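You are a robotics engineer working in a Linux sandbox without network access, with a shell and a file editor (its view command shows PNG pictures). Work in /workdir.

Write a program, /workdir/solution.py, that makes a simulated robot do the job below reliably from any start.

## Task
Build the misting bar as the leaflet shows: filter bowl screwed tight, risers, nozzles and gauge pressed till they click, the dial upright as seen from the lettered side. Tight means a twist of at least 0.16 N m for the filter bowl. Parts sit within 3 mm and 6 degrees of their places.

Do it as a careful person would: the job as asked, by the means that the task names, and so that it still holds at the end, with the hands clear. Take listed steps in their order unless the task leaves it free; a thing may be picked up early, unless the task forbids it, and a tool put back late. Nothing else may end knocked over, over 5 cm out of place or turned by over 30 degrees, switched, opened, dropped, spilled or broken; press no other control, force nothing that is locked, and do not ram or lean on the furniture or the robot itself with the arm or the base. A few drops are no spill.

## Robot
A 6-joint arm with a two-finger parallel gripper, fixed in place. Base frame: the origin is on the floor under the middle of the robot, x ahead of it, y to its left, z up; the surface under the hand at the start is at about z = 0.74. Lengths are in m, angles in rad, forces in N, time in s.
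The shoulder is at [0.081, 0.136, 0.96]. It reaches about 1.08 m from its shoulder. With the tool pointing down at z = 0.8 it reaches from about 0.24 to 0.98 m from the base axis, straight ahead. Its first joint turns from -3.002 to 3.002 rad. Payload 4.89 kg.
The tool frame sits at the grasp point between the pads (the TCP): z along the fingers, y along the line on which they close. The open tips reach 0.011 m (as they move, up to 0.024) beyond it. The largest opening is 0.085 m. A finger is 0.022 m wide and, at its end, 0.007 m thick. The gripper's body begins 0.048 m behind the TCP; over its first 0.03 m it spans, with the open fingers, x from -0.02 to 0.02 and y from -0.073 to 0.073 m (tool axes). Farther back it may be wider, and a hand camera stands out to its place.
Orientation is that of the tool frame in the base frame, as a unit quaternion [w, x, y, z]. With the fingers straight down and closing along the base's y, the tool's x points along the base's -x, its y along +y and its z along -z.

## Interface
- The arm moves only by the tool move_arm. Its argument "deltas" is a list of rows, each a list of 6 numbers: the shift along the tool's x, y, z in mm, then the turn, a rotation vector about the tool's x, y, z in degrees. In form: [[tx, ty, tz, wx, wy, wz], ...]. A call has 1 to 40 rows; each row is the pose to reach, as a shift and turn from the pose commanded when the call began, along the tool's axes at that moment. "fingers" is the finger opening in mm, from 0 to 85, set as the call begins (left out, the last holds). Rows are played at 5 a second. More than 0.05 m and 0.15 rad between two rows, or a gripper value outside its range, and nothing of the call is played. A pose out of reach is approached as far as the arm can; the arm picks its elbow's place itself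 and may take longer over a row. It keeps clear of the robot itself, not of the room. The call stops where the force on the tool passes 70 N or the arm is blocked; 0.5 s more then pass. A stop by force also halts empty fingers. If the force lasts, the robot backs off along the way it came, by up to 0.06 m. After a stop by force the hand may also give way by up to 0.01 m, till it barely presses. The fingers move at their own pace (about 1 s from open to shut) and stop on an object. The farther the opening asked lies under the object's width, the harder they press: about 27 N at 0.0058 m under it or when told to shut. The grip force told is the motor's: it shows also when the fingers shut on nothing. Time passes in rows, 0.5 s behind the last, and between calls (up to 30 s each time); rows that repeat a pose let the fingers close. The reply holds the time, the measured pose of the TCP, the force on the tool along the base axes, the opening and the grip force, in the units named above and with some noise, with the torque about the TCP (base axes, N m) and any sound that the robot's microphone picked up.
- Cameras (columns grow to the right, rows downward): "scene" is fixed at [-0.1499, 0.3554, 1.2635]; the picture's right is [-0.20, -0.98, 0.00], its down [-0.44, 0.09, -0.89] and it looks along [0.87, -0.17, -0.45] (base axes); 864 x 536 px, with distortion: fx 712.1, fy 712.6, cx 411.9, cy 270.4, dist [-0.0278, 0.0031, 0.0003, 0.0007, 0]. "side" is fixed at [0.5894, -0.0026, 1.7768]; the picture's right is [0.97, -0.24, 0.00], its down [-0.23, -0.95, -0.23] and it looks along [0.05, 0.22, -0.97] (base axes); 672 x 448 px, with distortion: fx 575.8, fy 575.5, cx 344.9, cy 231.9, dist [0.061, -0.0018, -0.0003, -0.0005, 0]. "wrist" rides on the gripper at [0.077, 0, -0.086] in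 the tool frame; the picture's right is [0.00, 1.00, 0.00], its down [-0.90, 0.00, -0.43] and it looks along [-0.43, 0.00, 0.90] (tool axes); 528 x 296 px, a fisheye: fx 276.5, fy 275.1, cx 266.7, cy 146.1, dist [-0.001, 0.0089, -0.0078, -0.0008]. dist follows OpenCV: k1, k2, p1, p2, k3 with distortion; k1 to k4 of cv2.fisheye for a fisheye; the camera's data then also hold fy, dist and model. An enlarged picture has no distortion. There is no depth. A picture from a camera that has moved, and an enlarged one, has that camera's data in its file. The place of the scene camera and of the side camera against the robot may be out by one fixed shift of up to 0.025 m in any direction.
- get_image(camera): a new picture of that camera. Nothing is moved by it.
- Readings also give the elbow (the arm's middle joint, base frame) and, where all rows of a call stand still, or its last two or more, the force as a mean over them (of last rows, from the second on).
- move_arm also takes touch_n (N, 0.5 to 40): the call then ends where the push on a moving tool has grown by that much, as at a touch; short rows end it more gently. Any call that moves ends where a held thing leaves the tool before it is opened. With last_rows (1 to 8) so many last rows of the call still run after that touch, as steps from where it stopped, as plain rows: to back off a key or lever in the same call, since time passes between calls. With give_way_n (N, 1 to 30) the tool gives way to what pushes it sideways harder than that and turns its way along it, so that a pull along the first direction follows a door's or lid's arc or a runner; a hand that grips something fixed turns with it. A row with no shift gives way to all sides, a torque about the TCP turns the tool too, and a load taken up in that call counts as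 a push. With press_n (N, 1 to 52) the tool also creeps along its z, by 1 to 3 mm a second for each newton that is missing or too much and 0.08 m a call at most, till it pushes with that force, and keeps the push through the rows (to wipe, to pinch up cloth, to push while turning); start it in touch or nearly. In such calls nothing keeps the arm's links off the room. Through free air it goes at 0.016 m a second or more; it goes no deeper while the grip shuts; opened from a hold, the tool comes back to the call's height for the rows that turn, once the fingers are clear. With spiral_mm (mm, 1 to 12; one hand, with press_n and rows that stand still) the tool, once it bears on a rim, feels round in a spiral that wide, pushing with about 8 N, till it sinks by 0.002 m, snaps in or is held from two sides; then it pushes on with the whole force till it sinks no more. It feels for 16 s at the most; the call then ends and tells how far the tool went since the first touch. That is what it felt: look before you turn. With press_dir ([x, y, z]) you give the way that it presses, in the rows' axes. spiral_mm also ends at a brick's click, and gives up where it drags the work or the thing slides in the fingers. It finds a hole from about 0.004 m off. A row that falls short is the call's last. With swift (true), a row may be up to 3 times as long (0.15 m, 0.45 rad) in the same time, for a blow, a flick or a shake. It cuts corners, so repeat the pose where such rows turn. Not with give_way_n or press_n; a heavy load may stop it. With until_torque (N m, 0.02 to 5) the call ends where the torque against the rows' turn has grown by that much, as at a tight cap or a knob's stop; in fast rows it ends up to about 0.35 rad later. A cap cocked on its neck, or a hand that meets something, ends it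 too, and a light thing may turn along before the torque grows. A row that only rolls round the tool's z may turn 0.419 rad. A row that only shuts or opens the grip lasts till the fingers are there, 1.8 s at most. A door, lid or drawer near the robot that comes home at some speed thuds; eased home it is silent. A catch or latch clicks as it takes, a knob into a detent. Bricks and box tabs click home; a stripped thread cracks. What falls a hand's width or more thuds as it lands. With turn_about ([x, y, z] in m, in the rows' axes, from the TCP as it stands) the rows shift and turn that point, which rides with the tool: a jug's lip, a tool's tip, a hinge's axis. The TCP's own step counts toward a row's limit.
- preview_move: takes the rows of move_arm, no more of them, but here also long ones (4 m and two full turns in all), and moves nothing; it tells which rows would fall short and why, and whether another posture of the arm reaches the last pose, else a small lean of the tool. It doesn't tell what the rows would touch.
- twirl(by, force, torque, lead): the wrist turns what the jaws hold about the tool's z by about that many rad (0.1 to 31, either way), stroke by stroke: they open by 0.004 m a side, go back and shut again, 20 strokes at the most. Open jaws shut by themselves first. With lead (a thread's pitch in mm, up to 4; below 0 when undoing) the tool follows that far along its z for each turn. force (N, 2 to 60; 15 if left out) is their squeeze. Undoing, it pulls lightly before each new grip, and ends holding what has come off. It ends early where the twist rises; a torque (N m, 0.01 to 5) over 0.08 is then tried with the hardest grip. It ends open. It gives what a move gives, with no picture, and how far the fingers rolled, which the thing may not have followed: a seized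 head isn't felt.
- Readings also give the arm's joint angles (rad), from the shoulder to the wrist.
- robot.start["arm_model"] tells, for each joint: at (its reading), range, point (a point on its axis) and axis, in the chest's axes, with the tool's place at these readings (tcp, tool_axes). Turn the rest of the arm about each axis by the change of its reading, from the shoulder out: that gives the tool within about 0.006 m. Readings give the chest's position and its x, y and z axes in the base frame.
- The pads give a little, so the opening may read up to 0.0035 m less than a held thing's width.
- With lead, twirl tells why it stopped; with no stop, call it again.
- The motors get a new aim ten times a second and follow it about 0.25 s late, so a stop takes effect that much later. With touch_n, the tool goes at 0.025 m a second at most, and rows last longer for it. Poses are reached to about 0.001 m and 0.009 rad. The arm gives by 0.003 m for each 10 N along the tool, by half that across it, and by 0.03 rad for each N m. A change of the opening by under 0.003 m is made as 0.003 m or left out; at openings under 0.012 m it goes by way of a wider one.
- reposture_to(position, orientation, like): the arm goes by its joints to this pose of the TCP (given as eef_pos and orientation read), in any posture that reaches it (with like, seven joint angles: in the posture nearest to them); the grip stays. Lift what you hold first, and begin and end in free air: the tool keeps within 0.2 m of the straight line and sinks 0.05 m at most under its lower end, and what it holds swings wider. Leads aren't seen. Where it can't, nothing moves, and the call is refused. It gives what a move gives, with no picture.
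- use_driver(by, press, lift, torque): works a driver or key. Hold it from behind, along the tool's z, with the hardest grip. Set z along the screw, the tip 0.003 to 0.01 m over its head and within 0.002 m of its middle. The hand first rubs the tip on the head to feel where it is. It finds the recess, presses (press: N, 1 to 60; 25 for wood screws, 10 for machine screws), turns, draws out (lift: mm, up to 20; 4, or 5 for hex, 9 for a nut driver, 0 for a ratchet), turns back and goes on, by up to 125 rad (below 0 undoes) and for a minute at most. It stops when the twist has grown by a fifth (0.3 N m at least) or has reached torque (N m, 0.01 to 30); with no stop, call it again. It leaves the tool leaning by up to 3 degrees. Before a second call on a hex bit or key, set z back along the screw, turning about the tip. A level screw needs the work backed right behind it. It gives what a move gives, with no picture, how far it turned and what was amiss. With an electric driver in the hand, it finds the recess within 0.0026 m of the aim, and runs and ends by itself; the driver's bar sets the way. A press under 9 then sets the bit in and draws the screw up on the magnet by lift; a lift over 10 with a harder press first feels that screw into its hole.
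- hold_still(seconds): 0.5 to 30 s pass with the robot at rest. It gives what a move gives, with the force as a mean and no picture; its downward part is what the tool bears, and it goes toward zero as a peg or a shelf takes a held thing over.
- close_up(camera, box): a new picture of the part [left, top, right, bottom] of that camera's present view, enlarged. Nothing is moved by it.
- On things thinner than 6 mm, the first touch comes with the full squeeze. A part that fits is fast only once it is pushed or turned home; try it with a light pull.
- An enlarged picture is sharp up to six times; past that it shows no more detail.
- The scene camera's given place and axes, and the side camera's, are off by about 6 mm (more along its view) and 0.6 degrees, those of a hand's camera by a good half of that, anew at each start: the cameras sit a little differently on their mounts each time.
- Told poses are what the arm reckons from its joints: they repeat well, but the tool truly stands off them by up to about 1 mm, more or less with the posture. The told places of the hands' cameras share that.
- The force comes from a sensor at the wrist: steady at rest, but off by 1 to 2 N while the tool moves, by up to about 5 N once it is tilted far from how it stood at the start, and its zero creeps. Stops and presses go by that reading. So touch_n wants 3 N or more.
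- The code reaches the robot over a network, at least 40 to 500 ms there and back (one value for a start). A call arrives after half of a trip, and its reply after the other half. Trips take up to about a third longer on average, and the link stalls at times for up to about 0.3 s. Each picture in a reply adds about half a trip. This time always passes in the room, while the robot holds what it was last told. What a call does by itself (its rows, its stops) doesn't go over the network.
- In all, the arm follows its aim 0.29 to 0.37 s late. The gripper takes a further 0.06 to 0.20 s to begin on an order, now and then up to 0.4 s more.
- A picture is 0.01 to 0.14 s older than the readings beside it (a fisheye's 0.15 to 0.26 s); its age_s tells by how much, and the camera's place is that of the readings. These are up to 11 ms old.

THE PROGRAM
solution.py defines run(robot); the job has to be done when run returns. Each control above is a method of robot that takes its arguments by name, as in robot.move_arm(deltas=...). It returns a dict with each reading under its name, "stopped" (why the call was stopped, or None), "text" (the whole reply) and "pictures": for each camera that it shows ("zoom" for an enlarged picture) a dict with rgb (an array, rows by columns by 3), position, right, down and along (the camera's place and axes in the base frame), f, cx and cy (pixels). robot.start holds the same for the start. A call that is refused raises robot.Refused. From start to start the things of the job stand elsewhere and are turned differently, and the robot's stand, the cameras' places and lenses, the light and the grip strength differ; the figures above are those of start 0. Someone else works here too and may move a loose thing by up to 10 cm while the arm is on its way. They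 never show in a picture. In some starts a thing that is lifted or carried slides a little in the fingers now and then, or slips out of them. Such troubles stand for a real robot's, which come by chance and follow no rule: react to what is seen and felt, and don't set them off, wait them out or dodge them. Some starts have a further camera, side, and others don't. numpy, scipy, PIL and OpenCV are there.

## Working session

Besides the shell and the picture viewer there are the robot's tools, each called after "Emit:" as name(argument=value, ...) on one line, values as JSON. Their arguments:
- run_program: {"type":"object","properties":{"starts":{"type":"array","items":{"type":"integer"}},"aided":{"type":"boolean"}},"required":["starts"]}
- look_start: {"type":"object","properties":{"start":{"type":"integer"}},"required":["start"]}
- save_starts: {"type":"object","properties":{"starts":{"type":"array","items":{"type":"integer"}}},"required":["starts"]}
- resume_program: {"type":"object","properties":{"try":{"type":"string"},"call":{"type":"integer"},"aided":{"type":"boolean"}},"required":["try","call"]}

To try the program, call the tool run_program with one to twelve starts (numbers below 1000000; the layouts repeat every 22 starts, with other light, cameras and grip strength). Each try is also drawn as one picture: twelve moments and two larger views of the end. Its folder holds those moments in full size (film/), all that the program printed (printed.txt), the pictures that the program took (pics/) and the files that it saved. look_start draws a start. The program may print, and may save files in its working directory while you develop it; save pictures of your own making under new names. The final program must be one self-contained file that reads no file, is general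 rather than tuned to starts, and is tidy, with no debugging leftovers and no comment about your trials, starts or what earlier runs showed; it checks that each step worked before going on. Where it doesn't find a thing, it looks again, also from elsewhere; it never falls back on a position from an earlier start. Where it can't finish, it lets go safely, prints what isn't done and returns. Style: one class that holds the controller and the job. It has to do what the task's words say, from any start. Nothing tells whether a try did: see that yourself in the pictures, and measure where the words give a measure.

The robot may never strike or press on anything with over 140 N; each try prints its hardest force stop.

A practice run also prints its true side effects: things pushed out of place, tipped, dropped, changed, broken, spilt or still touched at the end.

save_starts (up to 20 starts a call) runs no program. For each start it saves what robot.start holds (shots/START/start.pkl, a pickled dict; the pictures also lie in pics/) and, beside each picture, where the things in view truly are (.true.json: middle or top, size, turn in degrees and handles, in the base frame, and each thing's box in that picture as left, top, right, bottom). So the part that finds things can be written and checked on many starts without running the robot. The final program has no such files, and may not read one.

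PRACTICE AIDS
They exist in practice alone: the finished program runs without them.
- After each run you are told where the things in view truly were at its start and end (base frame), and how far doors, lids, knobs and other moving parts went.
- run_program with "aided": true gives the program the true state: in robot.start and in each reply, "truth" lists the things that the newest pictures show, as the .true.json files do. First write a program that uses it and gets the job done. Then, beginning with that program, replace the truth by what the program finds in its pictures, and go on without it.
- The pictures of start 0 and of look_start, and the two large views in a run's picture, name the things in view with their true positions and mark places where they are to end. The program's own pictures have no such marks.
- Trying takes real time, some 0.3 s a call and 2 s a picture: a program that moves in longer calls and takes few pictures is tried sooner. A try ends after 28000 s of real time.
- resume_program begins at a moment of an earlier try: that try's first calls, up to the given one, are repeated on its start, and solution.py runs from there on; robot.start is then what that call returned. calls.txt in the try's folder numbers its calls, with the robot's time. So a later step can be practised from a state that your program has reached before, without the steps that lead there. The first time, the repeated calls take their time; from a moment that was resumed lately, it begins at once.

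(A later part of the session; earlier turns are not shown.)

View /workdir/pics/m.png

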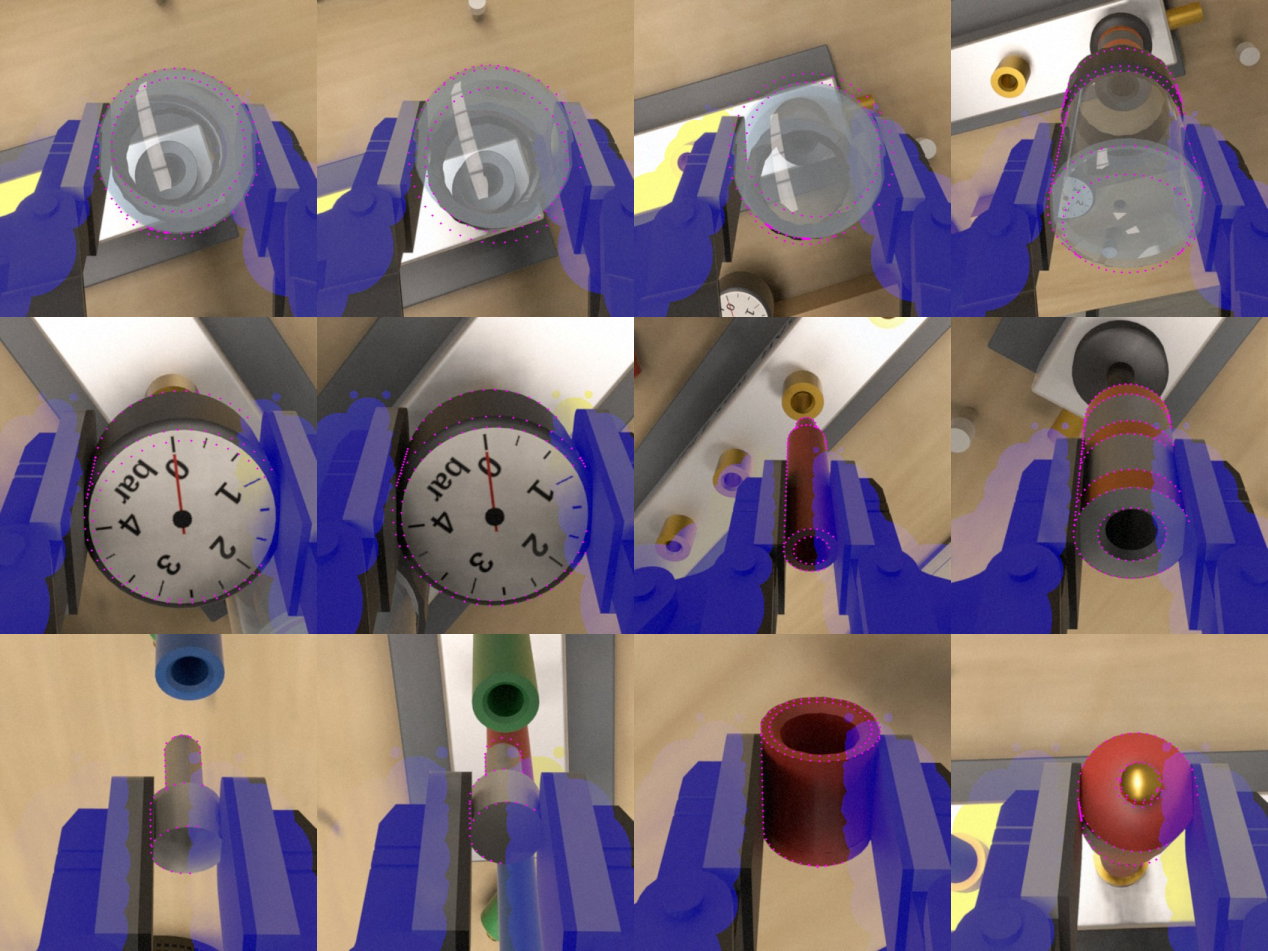

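```bash
cd /workdir && ls && wc -l core.py devlog.py && sed -n 1,420p core.py
```

```text
__pycache__
base.py
common.py
core.py
core_v1.py
core_v2.py
data.py
dev.py
devlog.py
edit1.py
kin.py
lg.sh
mont.py
new_tail.py
pics
reg.pkl
runs
shots
show.sh
solution.py
start0
t_cal.py
t_col.py
t_col2.py
t_det.py
t_find.py
t_plan.py
t_prof.py
t_reg.py
t_v.py
vis0.py
 1435 core.py
   97 devlog.py
 1532 total
"""Builds the misting bar of the leaflet with one arm and its hand camera."""
from types import SimpleNamespace as Record

import cv2
import numpy as np
from scipy import ndimage, stats
from scipy.spatial.transform import Rotation

MM = 0.001
UP = np.array([0.0, 0.0, 1.0])
TABLE_Z = 0.74

# The arm and the hand.
SHOULDER = np.array([0.06, 0.0, 0.96])
UPPER_ARM, FOREARM, WRIST_1, WRIST_2, HAND = 0.425, 0.392, 0.134, 0.100, 0.2421
JOINT_LOW = np.array([-2.0, -0.35, 0.30, -1.0, 0.35, -2.9])
JOINT_HIGH = np.array([2.3, 1.70, 2.50, 4.0, 2.60, 2.9])
LENS = np.array([0.077, 0.0, -0.086])
LENS_AXES = np.array([[0.0, 1.0, 0.0], [-0.9026, 0.0, -0.4304], [-0.4304, 0.0, 0.9026]])
OPEN = 0.085

# Colour classes of pixels, as bits.
WOOD, LIGHT, GREY, DARK, DIM, RED, GREEN, BLUE, YELLOW, ORANGE, SEEN = (1 << bit for bit in range(11))
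NEUTRAL = LIGHT | GREY | DARK
COLOURS = {"blue": BLUE, "red": RED, "green": GREEN, "yellow": YELLOW}
KIT = ([f"{colour} {kind}" for kind in ("riser", "nozzle") for colour in COLOURS]
       + ["cartridge", "gauge", "bowl"] + 4 * ["strainer"])


def shape(profile, keys=(), grip=0.0, entry=0.0, clicks=False):
    """A solid of revolution, in mm.

    profile: rows of height, radius and the colours of the band that ends there.
    keys: colours by which it is spotted, each with the height of that patch's middle.
    grip: the height at which it is held. entry: how far it slides onto its seat.
    """
    h, r, paint = np.array(profile, float).T
    stack = np.array([h[:-1], h[1:], np.maximum(r[:-1], r[1:])])[:, np.diff(h) > 0] * MM
    starts = np.flatnonzero(np.diff(stack[2], prepend=0))
    bands = np.array([stack[0, starts], np.r_[stack[0, starts[1:]], stack[1, -1]], stack[2, starts]])
    return Record(h=h * MM, r=r * MM, paint=paint.astype(int), length=h.max() * MM, radius=r.max() * MM, bands=bands,
                  keys=keys, grip=grip * MM, girth=2 * np.interp(grip, h, r) * MM, entry=entry * MM, clicks=clicks)


def riser(length, colour):
    return shape([(0, 0, 0), (0, 2.7, colour), (2, 4, colour), (14, 4, colour), (14, 7, colour), (length, 7, colour),
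                  (length, 4.5, colour), (length, 0, 0)], [(colour, length / 2 + 7)], length - 14, 14, True)


def nozzle(colour):
    return shape([(0, 0, 0), (0, 9.3, colour | DARK), (0, 10.8, colour), (22.8, 10.8, colour), (27.6, 4, colour),
                  (27.6, 3.3, 0), (30.2, 3.3, YELLOW | DIM), (30.2, 0, YELLOW | DIM)], [(colour, 13)], 12, 20, True)


SHAPES = {
    "cartridge": shape([(0, 0, 0), (0, 7, NEUTRAL), (0, 12, NEUTRAL), (6, 12, ORANGE), (20, 12, GREY | DIM),
                        (26, 12, ORANGE), (40, 12, GREY | DIM), (46, 12, ORANGE), (46, 7, NEUTRAL), (46, 0, NEUTRAL)],
                       [(ORANGE, 23), (NEUTRAL, 46)], 34, 14),
    "bowl": shape([(0, 0, 0), (0, 22.3, NEUTRAL), (17, 22.3, DARK), (17, 20.5, DARK), (61, 20.5, LIGHT | GREY),
                   (66, 16, LIGHT | GREY), (66, 0, LIGHT | GREY)], [(NEUTRAL, 32), (DARK, 9)], 46, 56),
    "gauge": shape([(0, 0, 0), (0, 3, YELLOW | DIM), (1.5, 4, 0), (22, 4, YELLOW | DIM), (22, 20, DARK),
                    (41, 20, DARK), (42, 18.2, 0), (42, 0, LIGHT)], [(NEUTRAL, 31), (LIGHT, 42)], 32, 14, True),
    "strainer": shape([(0, 0, 0), (0, 2.4, NEUTRAL | DIM), (1, 3.2, 0), (15, 3.2, NEUTRAL | DIM), (15, 6, LIGHT | GREY),
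                       (24, 6, LIGHT | GREY), (24, 0, LIGHT)], [(LIGHT, 21)], 19.5, 15),
    "blue riser": riser(99, BLUE), "red riser": riser(69, RED),
    "green riser": riser(114, GREEN), "yellow riser": riser(84, YELLOW),
    **{name + " nozzle": nozzle(colour) for name, colour in COLOURS.items()},
    "port": shape([(0, 0, 0), (0, 9.2, 0), (16, 9.2, YELLOW), (16, 0, YELLOW)]),
    "spigot": shape([(0, 0, 0), (0, 16.8, 0), (9, 16.8, DARK), (9, 4.9, DARK), (21, 4.9, DARK), (24, 3, DARK),
                     (24, 0, DARK)]),
}

# The manifold in its own frame: x runs to the spigot, the lettered side faces -y.
PORTS = np.array([-152.5, -97.5, -42.5, 12.5, 70.5]) * MM
SPIGOT, BAR_TOP = 134.5 * MM, 36 * MM
BODY = np.array([[(-182.5, -45, 0), (167.5, 45, 8)], [(-176.5, -21, 0), (161.5, 21, 36)],
                 [(160, -6, 17), (182.5, 6, 29)]]) * MM
RACKS, RACK_TOP, STEM = [(252, 40), (180, 40)], 23 * MM, 14 * MM

# The map of the bench, in the manifold's frame.
MAP_CORNER, MAP_SIZE, CELL = np.array([-0.66, -0.45]), np.array([1.2, 0.9]), 3 * MM
MAP_X, MAP_Y = (corner + CELL * np.arange(round(side / CELL)) for corner, side in zip(MAP_CORNER, MAP_SIZE))
CLUTTER_TOP, LEAFLET_SLOPE = 0.3, 1.9

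# Views of the survey: the spot looked at, the lean of the line of sight, and the roll of the wrist.
SURVEY = [((0.0, 0.0), (0.0, -0.5), 0.0), ((0.22, 0.05), (0.1, 0.1), 1.5), ((0.22, -0.05), (-0.6, 0.1), 1.5),
          ((0.2, 0.0), (-0.1, -0.7), 0.0), ((0.0, -0.1), (0.0, 0.4), -1.5), ((0.0, 0.05), (-0.1, 0.0), -1.5),
          ((-0.1, -0.05), (0.6, -0.1), 0.0), ((-0.3, 0.0), (0.1, -0.7), 1.5), ((-0.3, 0.1), (0.0, 0.0), 1.5),
          ((-0.3, -0.1), (0.0, 0.4), 0.0), ((-0.25, -0.05), (-0.6, 0.0), 0.0)]

# The job.
NEEDLE = np.radians(225)
THREAD_DEPTH, TIGHT = 6 * MM, 0.27
HOVER = 0.06
AZIMUTHS = np.radians(np.arange(0, 360, 15))


def unit(v):
    return v / np.linalg.norm(v, axis=-1, keepdims=True)


def dot(a, b):
    return np.sum(a * b, axis=-1)


def turn(rotation_vector):
    return Rotation.from_rotvec(rotation_vector).as_matrix()


def heading(angle):
    return np.stack([np.cos(angle), np.sin(angle), np.zeros_like(angle)], -1)


def across(axis):
    """Two unit vectors at right angles to the axis and to each other."""
    first = unit(np.cross(axis, UP if abs(axis[2]) < 0.9 else [1.0, 0.0, 0.0]))
    return first, np.cross(axis, first)


def piece(name, foot, axis=UP):
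    """A part in a pose: its foot is the end that goes down when it is fitted."""
    return Record(name=name, shape=SHAPES[name], foot=foot, axis=axis, seated=False, score=0.0)


def middle(part):
    return part.foot + part.axis * part.shape.length / 2


def outside(excess):
    """Signed distance to a box, from how far each coordinate lies beyond its faces."""
    return np.linalg.norm(np.maximum(excess, 0), axis=-1) + np.minimum(excess.max(axis=-1), 0)


class Assembler:
    def __init__(self, robot):
        self.robot = robot
        self.lens = robot.start["pictures"]["wrist"]
        self.mount = np.zeros(6)
        self.origin, self.axes = np.array([0.0, 0.0, TABLE_Z]), np.eye(3)
        self.table_end, self.table_front = 0.25, -0.2
        self.clutter, self.distances = None, None
        self.held, self.grip, self.clicked = None, None, False
        self.wood, self.tare, self.last_seen = None, np.zeros(6), None
        self.body, self.fittings, self.racks, self.parts = [], [], [], []
        self.note(robot.start)
        self.aim = self.p, self.R

    # ---- kinematics ----

    @staticmethod
    def links(q):
        """Joint positions and the tool pose for rows of joint angles."""
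        out, left = heading(q[:, 0]), heading(q[:, 0] + np.pi / 2)

        def lean(angle):
            return np.sin(angle)[:, None] * out + np.cos(angle)[:, None] * UP

        pitch = q[:, 1] + q[:, 2] - q[:, 3]
        elbow = SHOULDER + UPPER_ARM * lean(q[:, 1])
        wrist0 = elbow + FOREARM * lean(q[:, 1] + q[:, 2])
        wrist1 = wrist0 + WRIST_1 * left
        ahead = lean(pitch + np.pi / 2)
        wrist2 = wrist1 + WRIST_2 * ahead
        z = np.cos(q[:, 4:5]) * left + np.sin(q[:, 4:5]) * lean(pitch + np.pi)
        x = -np.cos(q[:, 5:]) * ahead - np.sin(q[:, 5:]) * np.cross(z, ahead)
        return Record(left=left, ahead=ahead, elbow=elbow, wrist0=wrist0, wrist1=wrist1, wrist2=wrist2,
                      p=wrist2 + HAND * z, R=np.stack([x, np.cross(z, x), z], -1))

    @staticmethod
    def joints(p, R):
        """Joint angles for rows of tool poses; NaN where the arm cannot reach."""
        x, z = R[:, :, 0], R[:, :, 2]
        wrist = p - HAND * z - SHOULDER
        with np.errstate(invalid="ignore"):
            pan = np.arctan2(wrist[:, 1], wrist[:, 0]) - np.arcsin(WRIST_1 / np.hypot(wrist[:, 0], wrist[:, 1]))
            pan = (pan + np.pi) % (2 * np.pi) - np.pi
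            out, left = heading(pan), heading(pan + np.pi / 2)
            pitch = np.arctan2(-dot(z, out), -z[:, 2])
            ahead = np.cos(pitch)[:, None] * out - np.sin(pitch)[:, None] * UP
            wrist = wrist - WRIST_2 * ahead
            far, high = dot(wrist, out), wrist[:, 2]
            bend = np.arccos((far ** 2 + high ** 2 - UPPER_ARM ** 2 - FOREARM ** 2) / (2 * UPPER_ARM * FOREARM))
            lift = np.arctan2(far, high) - np.arctan2(FOREARM * np.sin(bend), UPPER_ARM + FOREARM * np.cos(bend))
            roll = np.arctan2(-dot(x, np.cross(z, ahead)), -dot(x, ahead))
            return np.stack([pan, lift, bend, lift + bend - pitch, np.arccos(dot(z, left)), roll], -1)

    @staticmethod
    def tip(width):
        """How far the fingertips reach beyond the TCP at this opening."""
        return 0.024 - 0.057 * (1 - np.cos(np.arcsin(width / 0.114 - 0.103)))

    # ---- collisions ----

    def hand_spheres(self, width):
        """The hand as rows of x, y, z and radius in the tool frame."""
        finger = [(x, y, 0, 0) for x in (-11, 0, 11) for y in (0, 7.5)] + [(x, 0, -6, 0) for x in (-11, 11)]
        finger += [(x, 4, z, 4) for x in (-7, 0, 7) for z in (-4, -12, -20, -29)]
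        finger += [(x, y, z, r) for x in (-6, 6) for y, z, r in ((9, -11, 5), (9, -20, 6), (9, -30, 6), (11, -42, 9),
                                                                 (21, -52, 10))]
        finger = np.array(finger) * MM + [0, width / 2, self.tip(width), 0]
        knuckle = np.array([0, 0.054, -0.078, 0.018])
        side = np.vstack([finger, knuckle, (knuckle + finger[-1] * [0, 1, 1, 1.6]) / 2])
        body = np.array([(0, 0, -75, 30), (0, 0, -105, 43), (0, 0, -135, 43), (83, 0, -99, 26), (55, 0, -115, 18),
                         (-50, 0, -110, 27)]) * MM
        return np.vstack([side, side * [1, -1, 1, 1], body])

    def solids(self, points, skip=(), reach=0.002):
        """Distance from points to the manifold, the racks and the parts, up to the given reach."""
        flat = points.reshape(-1, 3)
        x, y, z = columns = np.ascontiguousarray(flat.T)
        gap = np.full(len(flat), reach)
        things = self.body + self.racks + [part for part in self.fittings + self.parts
                                           if not any(part is other for other in skip)]
        if not len(flat) or not things:
            return gap.reshape(points.shape[:-1])
        centres, halves = np.array([(thing.middle, np.abs(thing.axes) @ thing.half) if hasattr(thing, "half") else (
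            middle(thing), np.abs(thing.axis) * thing.shape.length / 2 + thing.shape.radius)
            for thing in things]).transpose(1, 0, 2)
        lows, highs = centres - halves - reach, centres + halves + reach
        for k in np.flatnonzero(np.all((lows < columns.max(axis=1)) & (highs > columns.min(axis=1)), axis=1)):
            thing, low, high = things[k], lows[k], highs[k]
            close = np.flatnonzero((z < high[2]) & (x > low[0]) & (x < high[0]) & (y > low[1]) & (y < high[1]))
            if len(close):
                gap[close] = np.minimum(gap[close], self.gap_to(thing, flat[close]))
        return gap.reshape(points.shape[:-1])

    @staticmethod
    def gap_to(thing, points):
        """Distance from points to a box, or to a part, which is taken as a stack of cylinders."""
        if hasattr(thing, "half"):
            return outside(np.abs((points - thing.middle) @ thing.axes) - thing.half)
        offset = points - thing.foot
        height = offset @ thing.axis
        aside = np.sqrt(np.maximum(dot(offset, offset) - height ** 2, 0))
        gap = np.inf
        for low, high, radius in thing.shape.bands.T:
            beyond, beside = np.maximum(low - height, height - high), aside - radius
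            gap = np.minimum(gap, np.where((beyond > 0) & (beside > 0), np.hypot(beyond, beside),
                                           np.maximum(beyond, beside)))
        return gap

    def room(self, points):
        """Distance from points to the wall at the table's end and to the other things that stand on the table."""
        local = (points - self.origin) @ self.axes
        gap = self.table_end - local[..., 0]
        if self.distances is None:
            return np.minimum(gap, local[..., 2] - CLUTTER_TOP + 0.02)
        index = (local - np.r_[MAP_CORNER, 0])[..., ::-1] / (2 * CELL)
        nearest = np.clip(np.rint(index), 0, np.array(self.distances.shape) - 1).astype(int)
        beyond = np.linalg.norm(index - nearest, axis=-1) * 2 * CELL
        mapped = self.distances[nearest[..., 0], nearest[..., 1], nearest[..., 2]]
        return np.minimum(gap, np.where(beyond > 2 * CELL, np.hypot(mapped, beyond), mapped))

    def clearance(self, q, width, skip=(), reach=0.03, laden=False):
        """Least gap between the robot, with what it holds if laden, and its surroundings, for rows of joint angles.

        The table's height is known so well that a gap to it counts for more than it measures.
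        """
        gap = np.full(len(q), -1.0)
        valid = np.all(np.isfinite(q), axis=1)
        arm = self.links(q[valid])
        hand = self.hand_spheres(width)
        if laden:
            skin = self.samples(piece(self.held.name, self.grip.foot, self.grip.axis), LENS)[::3, :3]
            hand = np.vstack([hand, np.column_stack([skin, np.full(len(skin), MM)])])
        centres = [arm.elbow, arm.elbow + 0.14 * arm.left, (arm.elbow + arm.wrist0) / 2,
                   arm.wrist0 - 0.02 * arm.left, arm.wrist0 + 0.06 * arm.left, arm.wrist1 - 0.015 * arm.ahead,
                   arm.wrist2 - 0.015 * arm.R[:, :, 2], arm.wrist2 + 0.06 * arm.R[:, :, 2]]
        radii = np.r_[hand[:, 3], 0.085, 0.085, 0.06, 0.07, 0.06, 0.07, 0.07, 0.05]
        points = np.concatenate([arm.p[:, None] + hand[:, :3] @ arm.R.transpose(0, 2, 1), np.stack(centres, 1)], 1)
        gaps = np.minimum(self.room(points) - radii - 0.004, 2.5 * (points[..., 2] - TABLE_Z - radii))
        for group in (radii <= 0.01, radii > 0.01):
            near = self.solids(points[:, group], skip, reach + radii[group].max()) - radii[group]
            gaps[:, group] = np.minimum(gaps[:, group], near)
        gap[valid] = np.minimum(gaps.min(axis=1), reach)
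        return gap

    def postures(self, p, R):
        """Like joints, but also NaN outside the joint ranges that keep the arm off its own body."""
        q = self.joints(p, R)
        q[~np.all((q > JOINT_LOW) & (q < JOINT_HIGH), axis=1)] = np.nan
        return q

    # ---- moving ----

    def note(self, reply):
        self.p = np.array(reply["eef_pos"], float)
        self.R = Rotation.from_quat(np.roll(reply["orientation"], -1)).as_matrix()
        self.q = np.delete(reply["joint angles"], 2)
        self.width = float(np.clip(reply["gripper_width"], 0, OPEN))
        self.load = np.r_[reply["force"], reply["torque"]] - self.tare
        self.clicked |= "snap" in str(reply.get("heard")) or "click" in str(reply.get("heard"))
        if self.held:
            self.held.foot, self.held.axis = self.p + self.R @ self.grip.foot, self.R @ self.grip.axis
        return reply

    def play(self, p, R, **options):
        """Sends rows of tool poses to the arm; True if they were played to their end.

        Rows count from the pose last commanded, which is estimated from what was asked and what was reached.
        """
        for first in range(0, len(p), 40):
            asked_p, asked_R = p[first:first + 40], R[first:first + 40]
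            shifts = (asked_p - self.aim[0]) @ self.aim[1] / MM
            turns = Rotation.from_matrix(self.aim[1].T @ asked_R).as_rotvec(degrees=True)
            reply = self.note(self.robot.move_arm(deltas=np.hstack([shifts, turns]).tolist(), **options))
            short = reply["stopped"] or any(key.startswith("out of reach") for key in reply)
            lost = short or "press_n" in options or np.linalg.norm(self.p - asked_p[-1]) > 0.002
            self.aim = self.blend(asked_p[-1], asked_R[-1], self.p, self.R, 1.0 if lost else 0.3)
            if self.held and (self.width < self.grip.width - 0.005 or "left the" in str(reply["stopped"])):
                self.forget(self.held)
                raise RuntimeError("it slipped out of the fingers")
            if short:
                return False
        return True

    @staticmethod
    def blend(p0, R0, p1, R1, share):
        """The poses at this share of the way from one pose to another."""
        return p0 + share * (p1 - p0), turn(share * Rotation.from_matrix(R1 @ R0.T).as_rotvec()) @ R0

    def line(self, p, R, step):
        """Poses along the straight line from the present one, without that."""
        swing = Rotation.from_matrix(R @ self.aim[1].T).magnitude()
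        count = int(max(np.linalg.norm(p - self.aim[0]) / step, swing / 0.1)) + 1
        return self.blend(*self.aim, p, R, np.arange(1, count + 1)[:, None] / count)

    def follow(self, path, **options):
        """Plays a finely sampled joint path in as few rows as the arm accepts, and lets the arm settle."""
        arm = self.links(path)
        rows, (p, R) = [], self.aim
        for k in range(1, len(path)):
            if np.linalg.norm(arm.p[k] - p) > 0.044 or np.trace(R.T @ arm.R[k]) < 1 + 2 * np.cos(0.135):
                rows.append(k - 1)
                p, R = arm.p[k - 1], arm.R[k - 1]
        rows += [len(path) - 1] * 2
        return self.play(arm.p[rows], arm.R[rows], **options)

    @staticmethod
    def between(stops):
        """A joint path through the given postures."""
        legs = [np.linspace(a, b, int(np.abs(b - a) @ [1, 1, 1, 0.5, 0.5, 0.5] / 0.012) + 2)
                for a, b in zip(stops, stops[1:])]
        return np.vstack(legs)

    def raised(self, q, rise):
        """Postures that lift the tool from q, drawing it in where the arm would not reach."""
        arm = self.links(q[None])
        share = np.linspace(0, 1, 5)[1:, None]
        for pull in (0.0, 0.4, 1.0, -0.4):
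            way = UP + pull * unit((SHOULDER - arm.p[0]) * [1, 1, 0])
            stops = self.postures(arm.p + share * rise * way, np.repeat(arm.R, len(share), 0))
            if np.all(np.isfinite(stops)):
                return list(stops)
        return []

    def travel(self, goal, width):
        """Takes the arm to a posture along a path that keeps clear of everything known."""
        start = self.joints(self.p[None], self.R[None])[0]
        best, best_path = -np.inf, None
        for height, tucked in ((0, 0), (0.12, 0), (0.2, 0), (0.28, 0), (0.38, 0), (0.28, 1), (0.38, 1)):
            up, down = [self.raised(q, max(TABLE_Z + height - self.links(q[None]).p[0, 2], 0)) for q in (start, goal)]
            middle = [np.array([q[0], -0.1, 1.8, 1.9, np.pi / 2, q[5]]) for q in (start, goal)] if tucked else []
            path = self.between([start] + up + middle + down[::-1] + [goal])
            gaps = self.clearance(path[::2], max(width, self.width), [self.held], laden=bool(self.held))
            p = self.links(path[::2]).p
            wanted = np.minimum(gaps[0] + 0.2 * np.linalg.norm(p - p[0], axis=1),
                                gaps[-1] + 0.2 * np.linalg.norm(p - p[-1], axis=1))
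            spare = np.min(gaps - np.minimum(wanted, 0.03))
            if spare > best:
                best, best_path = spare, path
            if spare > -0.002:
                break
        fingers = {} if self.held else {"fingers": width / MM}
        return best > -0.015 and self.follow(best_path, **fingers)

    # ---- pictures ----

    def develop(self, shot, wood=None):
        """Turns a camera's reply into a picture with colour classes, which are taken relative to the table top."""
        logs = np.log(cv2.GaussianBlur(shot["rgb"].astype(np.float32), (0, 0), 0.7) + 12)
        tint, light = logs[..., :2] - logs[..., 1:], logs.mean(axis=2)
        if wood is None:
            warm = tint[tint.sum(axis=2) > 0.3]
            counts, first, second = np.histogram2d(*warm.T, bins=[np.arange(-0.1, 0.7, 0.01)] * 2)
            peak = np.unravel_index(ndimage.gaussian_filter(counts, 1.5).argmax(), counts.shape)
            wood = np.array([first[peak[0]], second[peak[1]]]) + 0.005
        u, v = np.moveaxis(tint - wood.astype(np.float32), 2, 0)
        woody = (np.abs(u - 0.02) < 0.08) & (np.abs(v - 0.03) < 0.13)
        light = light - np.percentile(light[woody] if woody.mean() > 0.03 else light, 60)
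        pale = (np.abs(u + 0.13) < 0.13) & (np.abs(v + 0.25) < 0.15)
        classes = sum(bit * test.astype(np.uint16) for bit, test in (
            (WOOD, woody & (light > -0.8)), (DIM, (np.abs(u) < 0.17) & (np.abs(v) < 0.25) & (light < -0.3)),
            (LIGHT, pale & (light > -0.15)), (GREY, pale & (light > -0.9) & (light < 0.1)),
            (DARK, (np.abs(u + 0.08) < 0.2) & (np.abs(v + 0.12) < 0.25) & (light < -0.7)),
            (RED, (u > 0.2) & (v < 0.5 * u - 0.08)), (GREEN, (u < -0.18) & (v > -0.1)),
            (BLUE, (v < -0.38) & (u + v < -0.56)), (YELLOW, (v > 0.28) & (u > -0.18) & (u < 0.4 * v + 0.03)),
            (ORANGE, (u > 0.15) & (v > 0.5 * u - 0.17) & (v < 2.2 * u)), (SEEN, shot["rgb"].any(axis=2))))
        left, _, right = np.linalg.svd([shot["right"], shot["down"], shot["along"]])
        return Record(position=np.array(shot["position"]), axes=left @ right, f=shot["f"], wood=wood,
                      centre=np.array([shot["cx"], shot["cy"]]), classes=classes.astype(np.uint16),
                      tones=np.dstack([0.6 * light, u, v]), near=np.full(u.shape, np.inf, np.float32), blurred={})

    def mask_hand(self, picture):
        """Notes how far from the lens the hand is in each pixel that it covers."""
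        spheres = self.hand_spheres(self.width)
        spheres = spheres[spheres[:, 2] > -0.07]
        eye, axes = self.camera(picture)
        seen = (self.p + spheres[:, :3] @ self.R.T - eye) @ axes.T
        for k in np.argsort(-seen[:, 2]):
            pixel = seen[k, :2] / seen[k, 2] * picture.f + picture.centre
            size = (spheres[k, 3] + 0.001) * picture.f * np.linalg.norm(seen[k]) / seen[k, 2] ** 2
            cv2.circle(picture.near, tuple(pixel.astype(int).tolist()), int(size), float(seen[k, 2]), -1)

    def camera(self, picture, mount=None):
        """Where the lens was and how it was turned, corrected for the way it sits on its mount."""
        mount = self.mount if mount is None else mount
        return picture.position + mount[:3] @ picture.axes, turn(mount[3:]) @ picture.axes

    def project(self, picture, points, mount=None):
```

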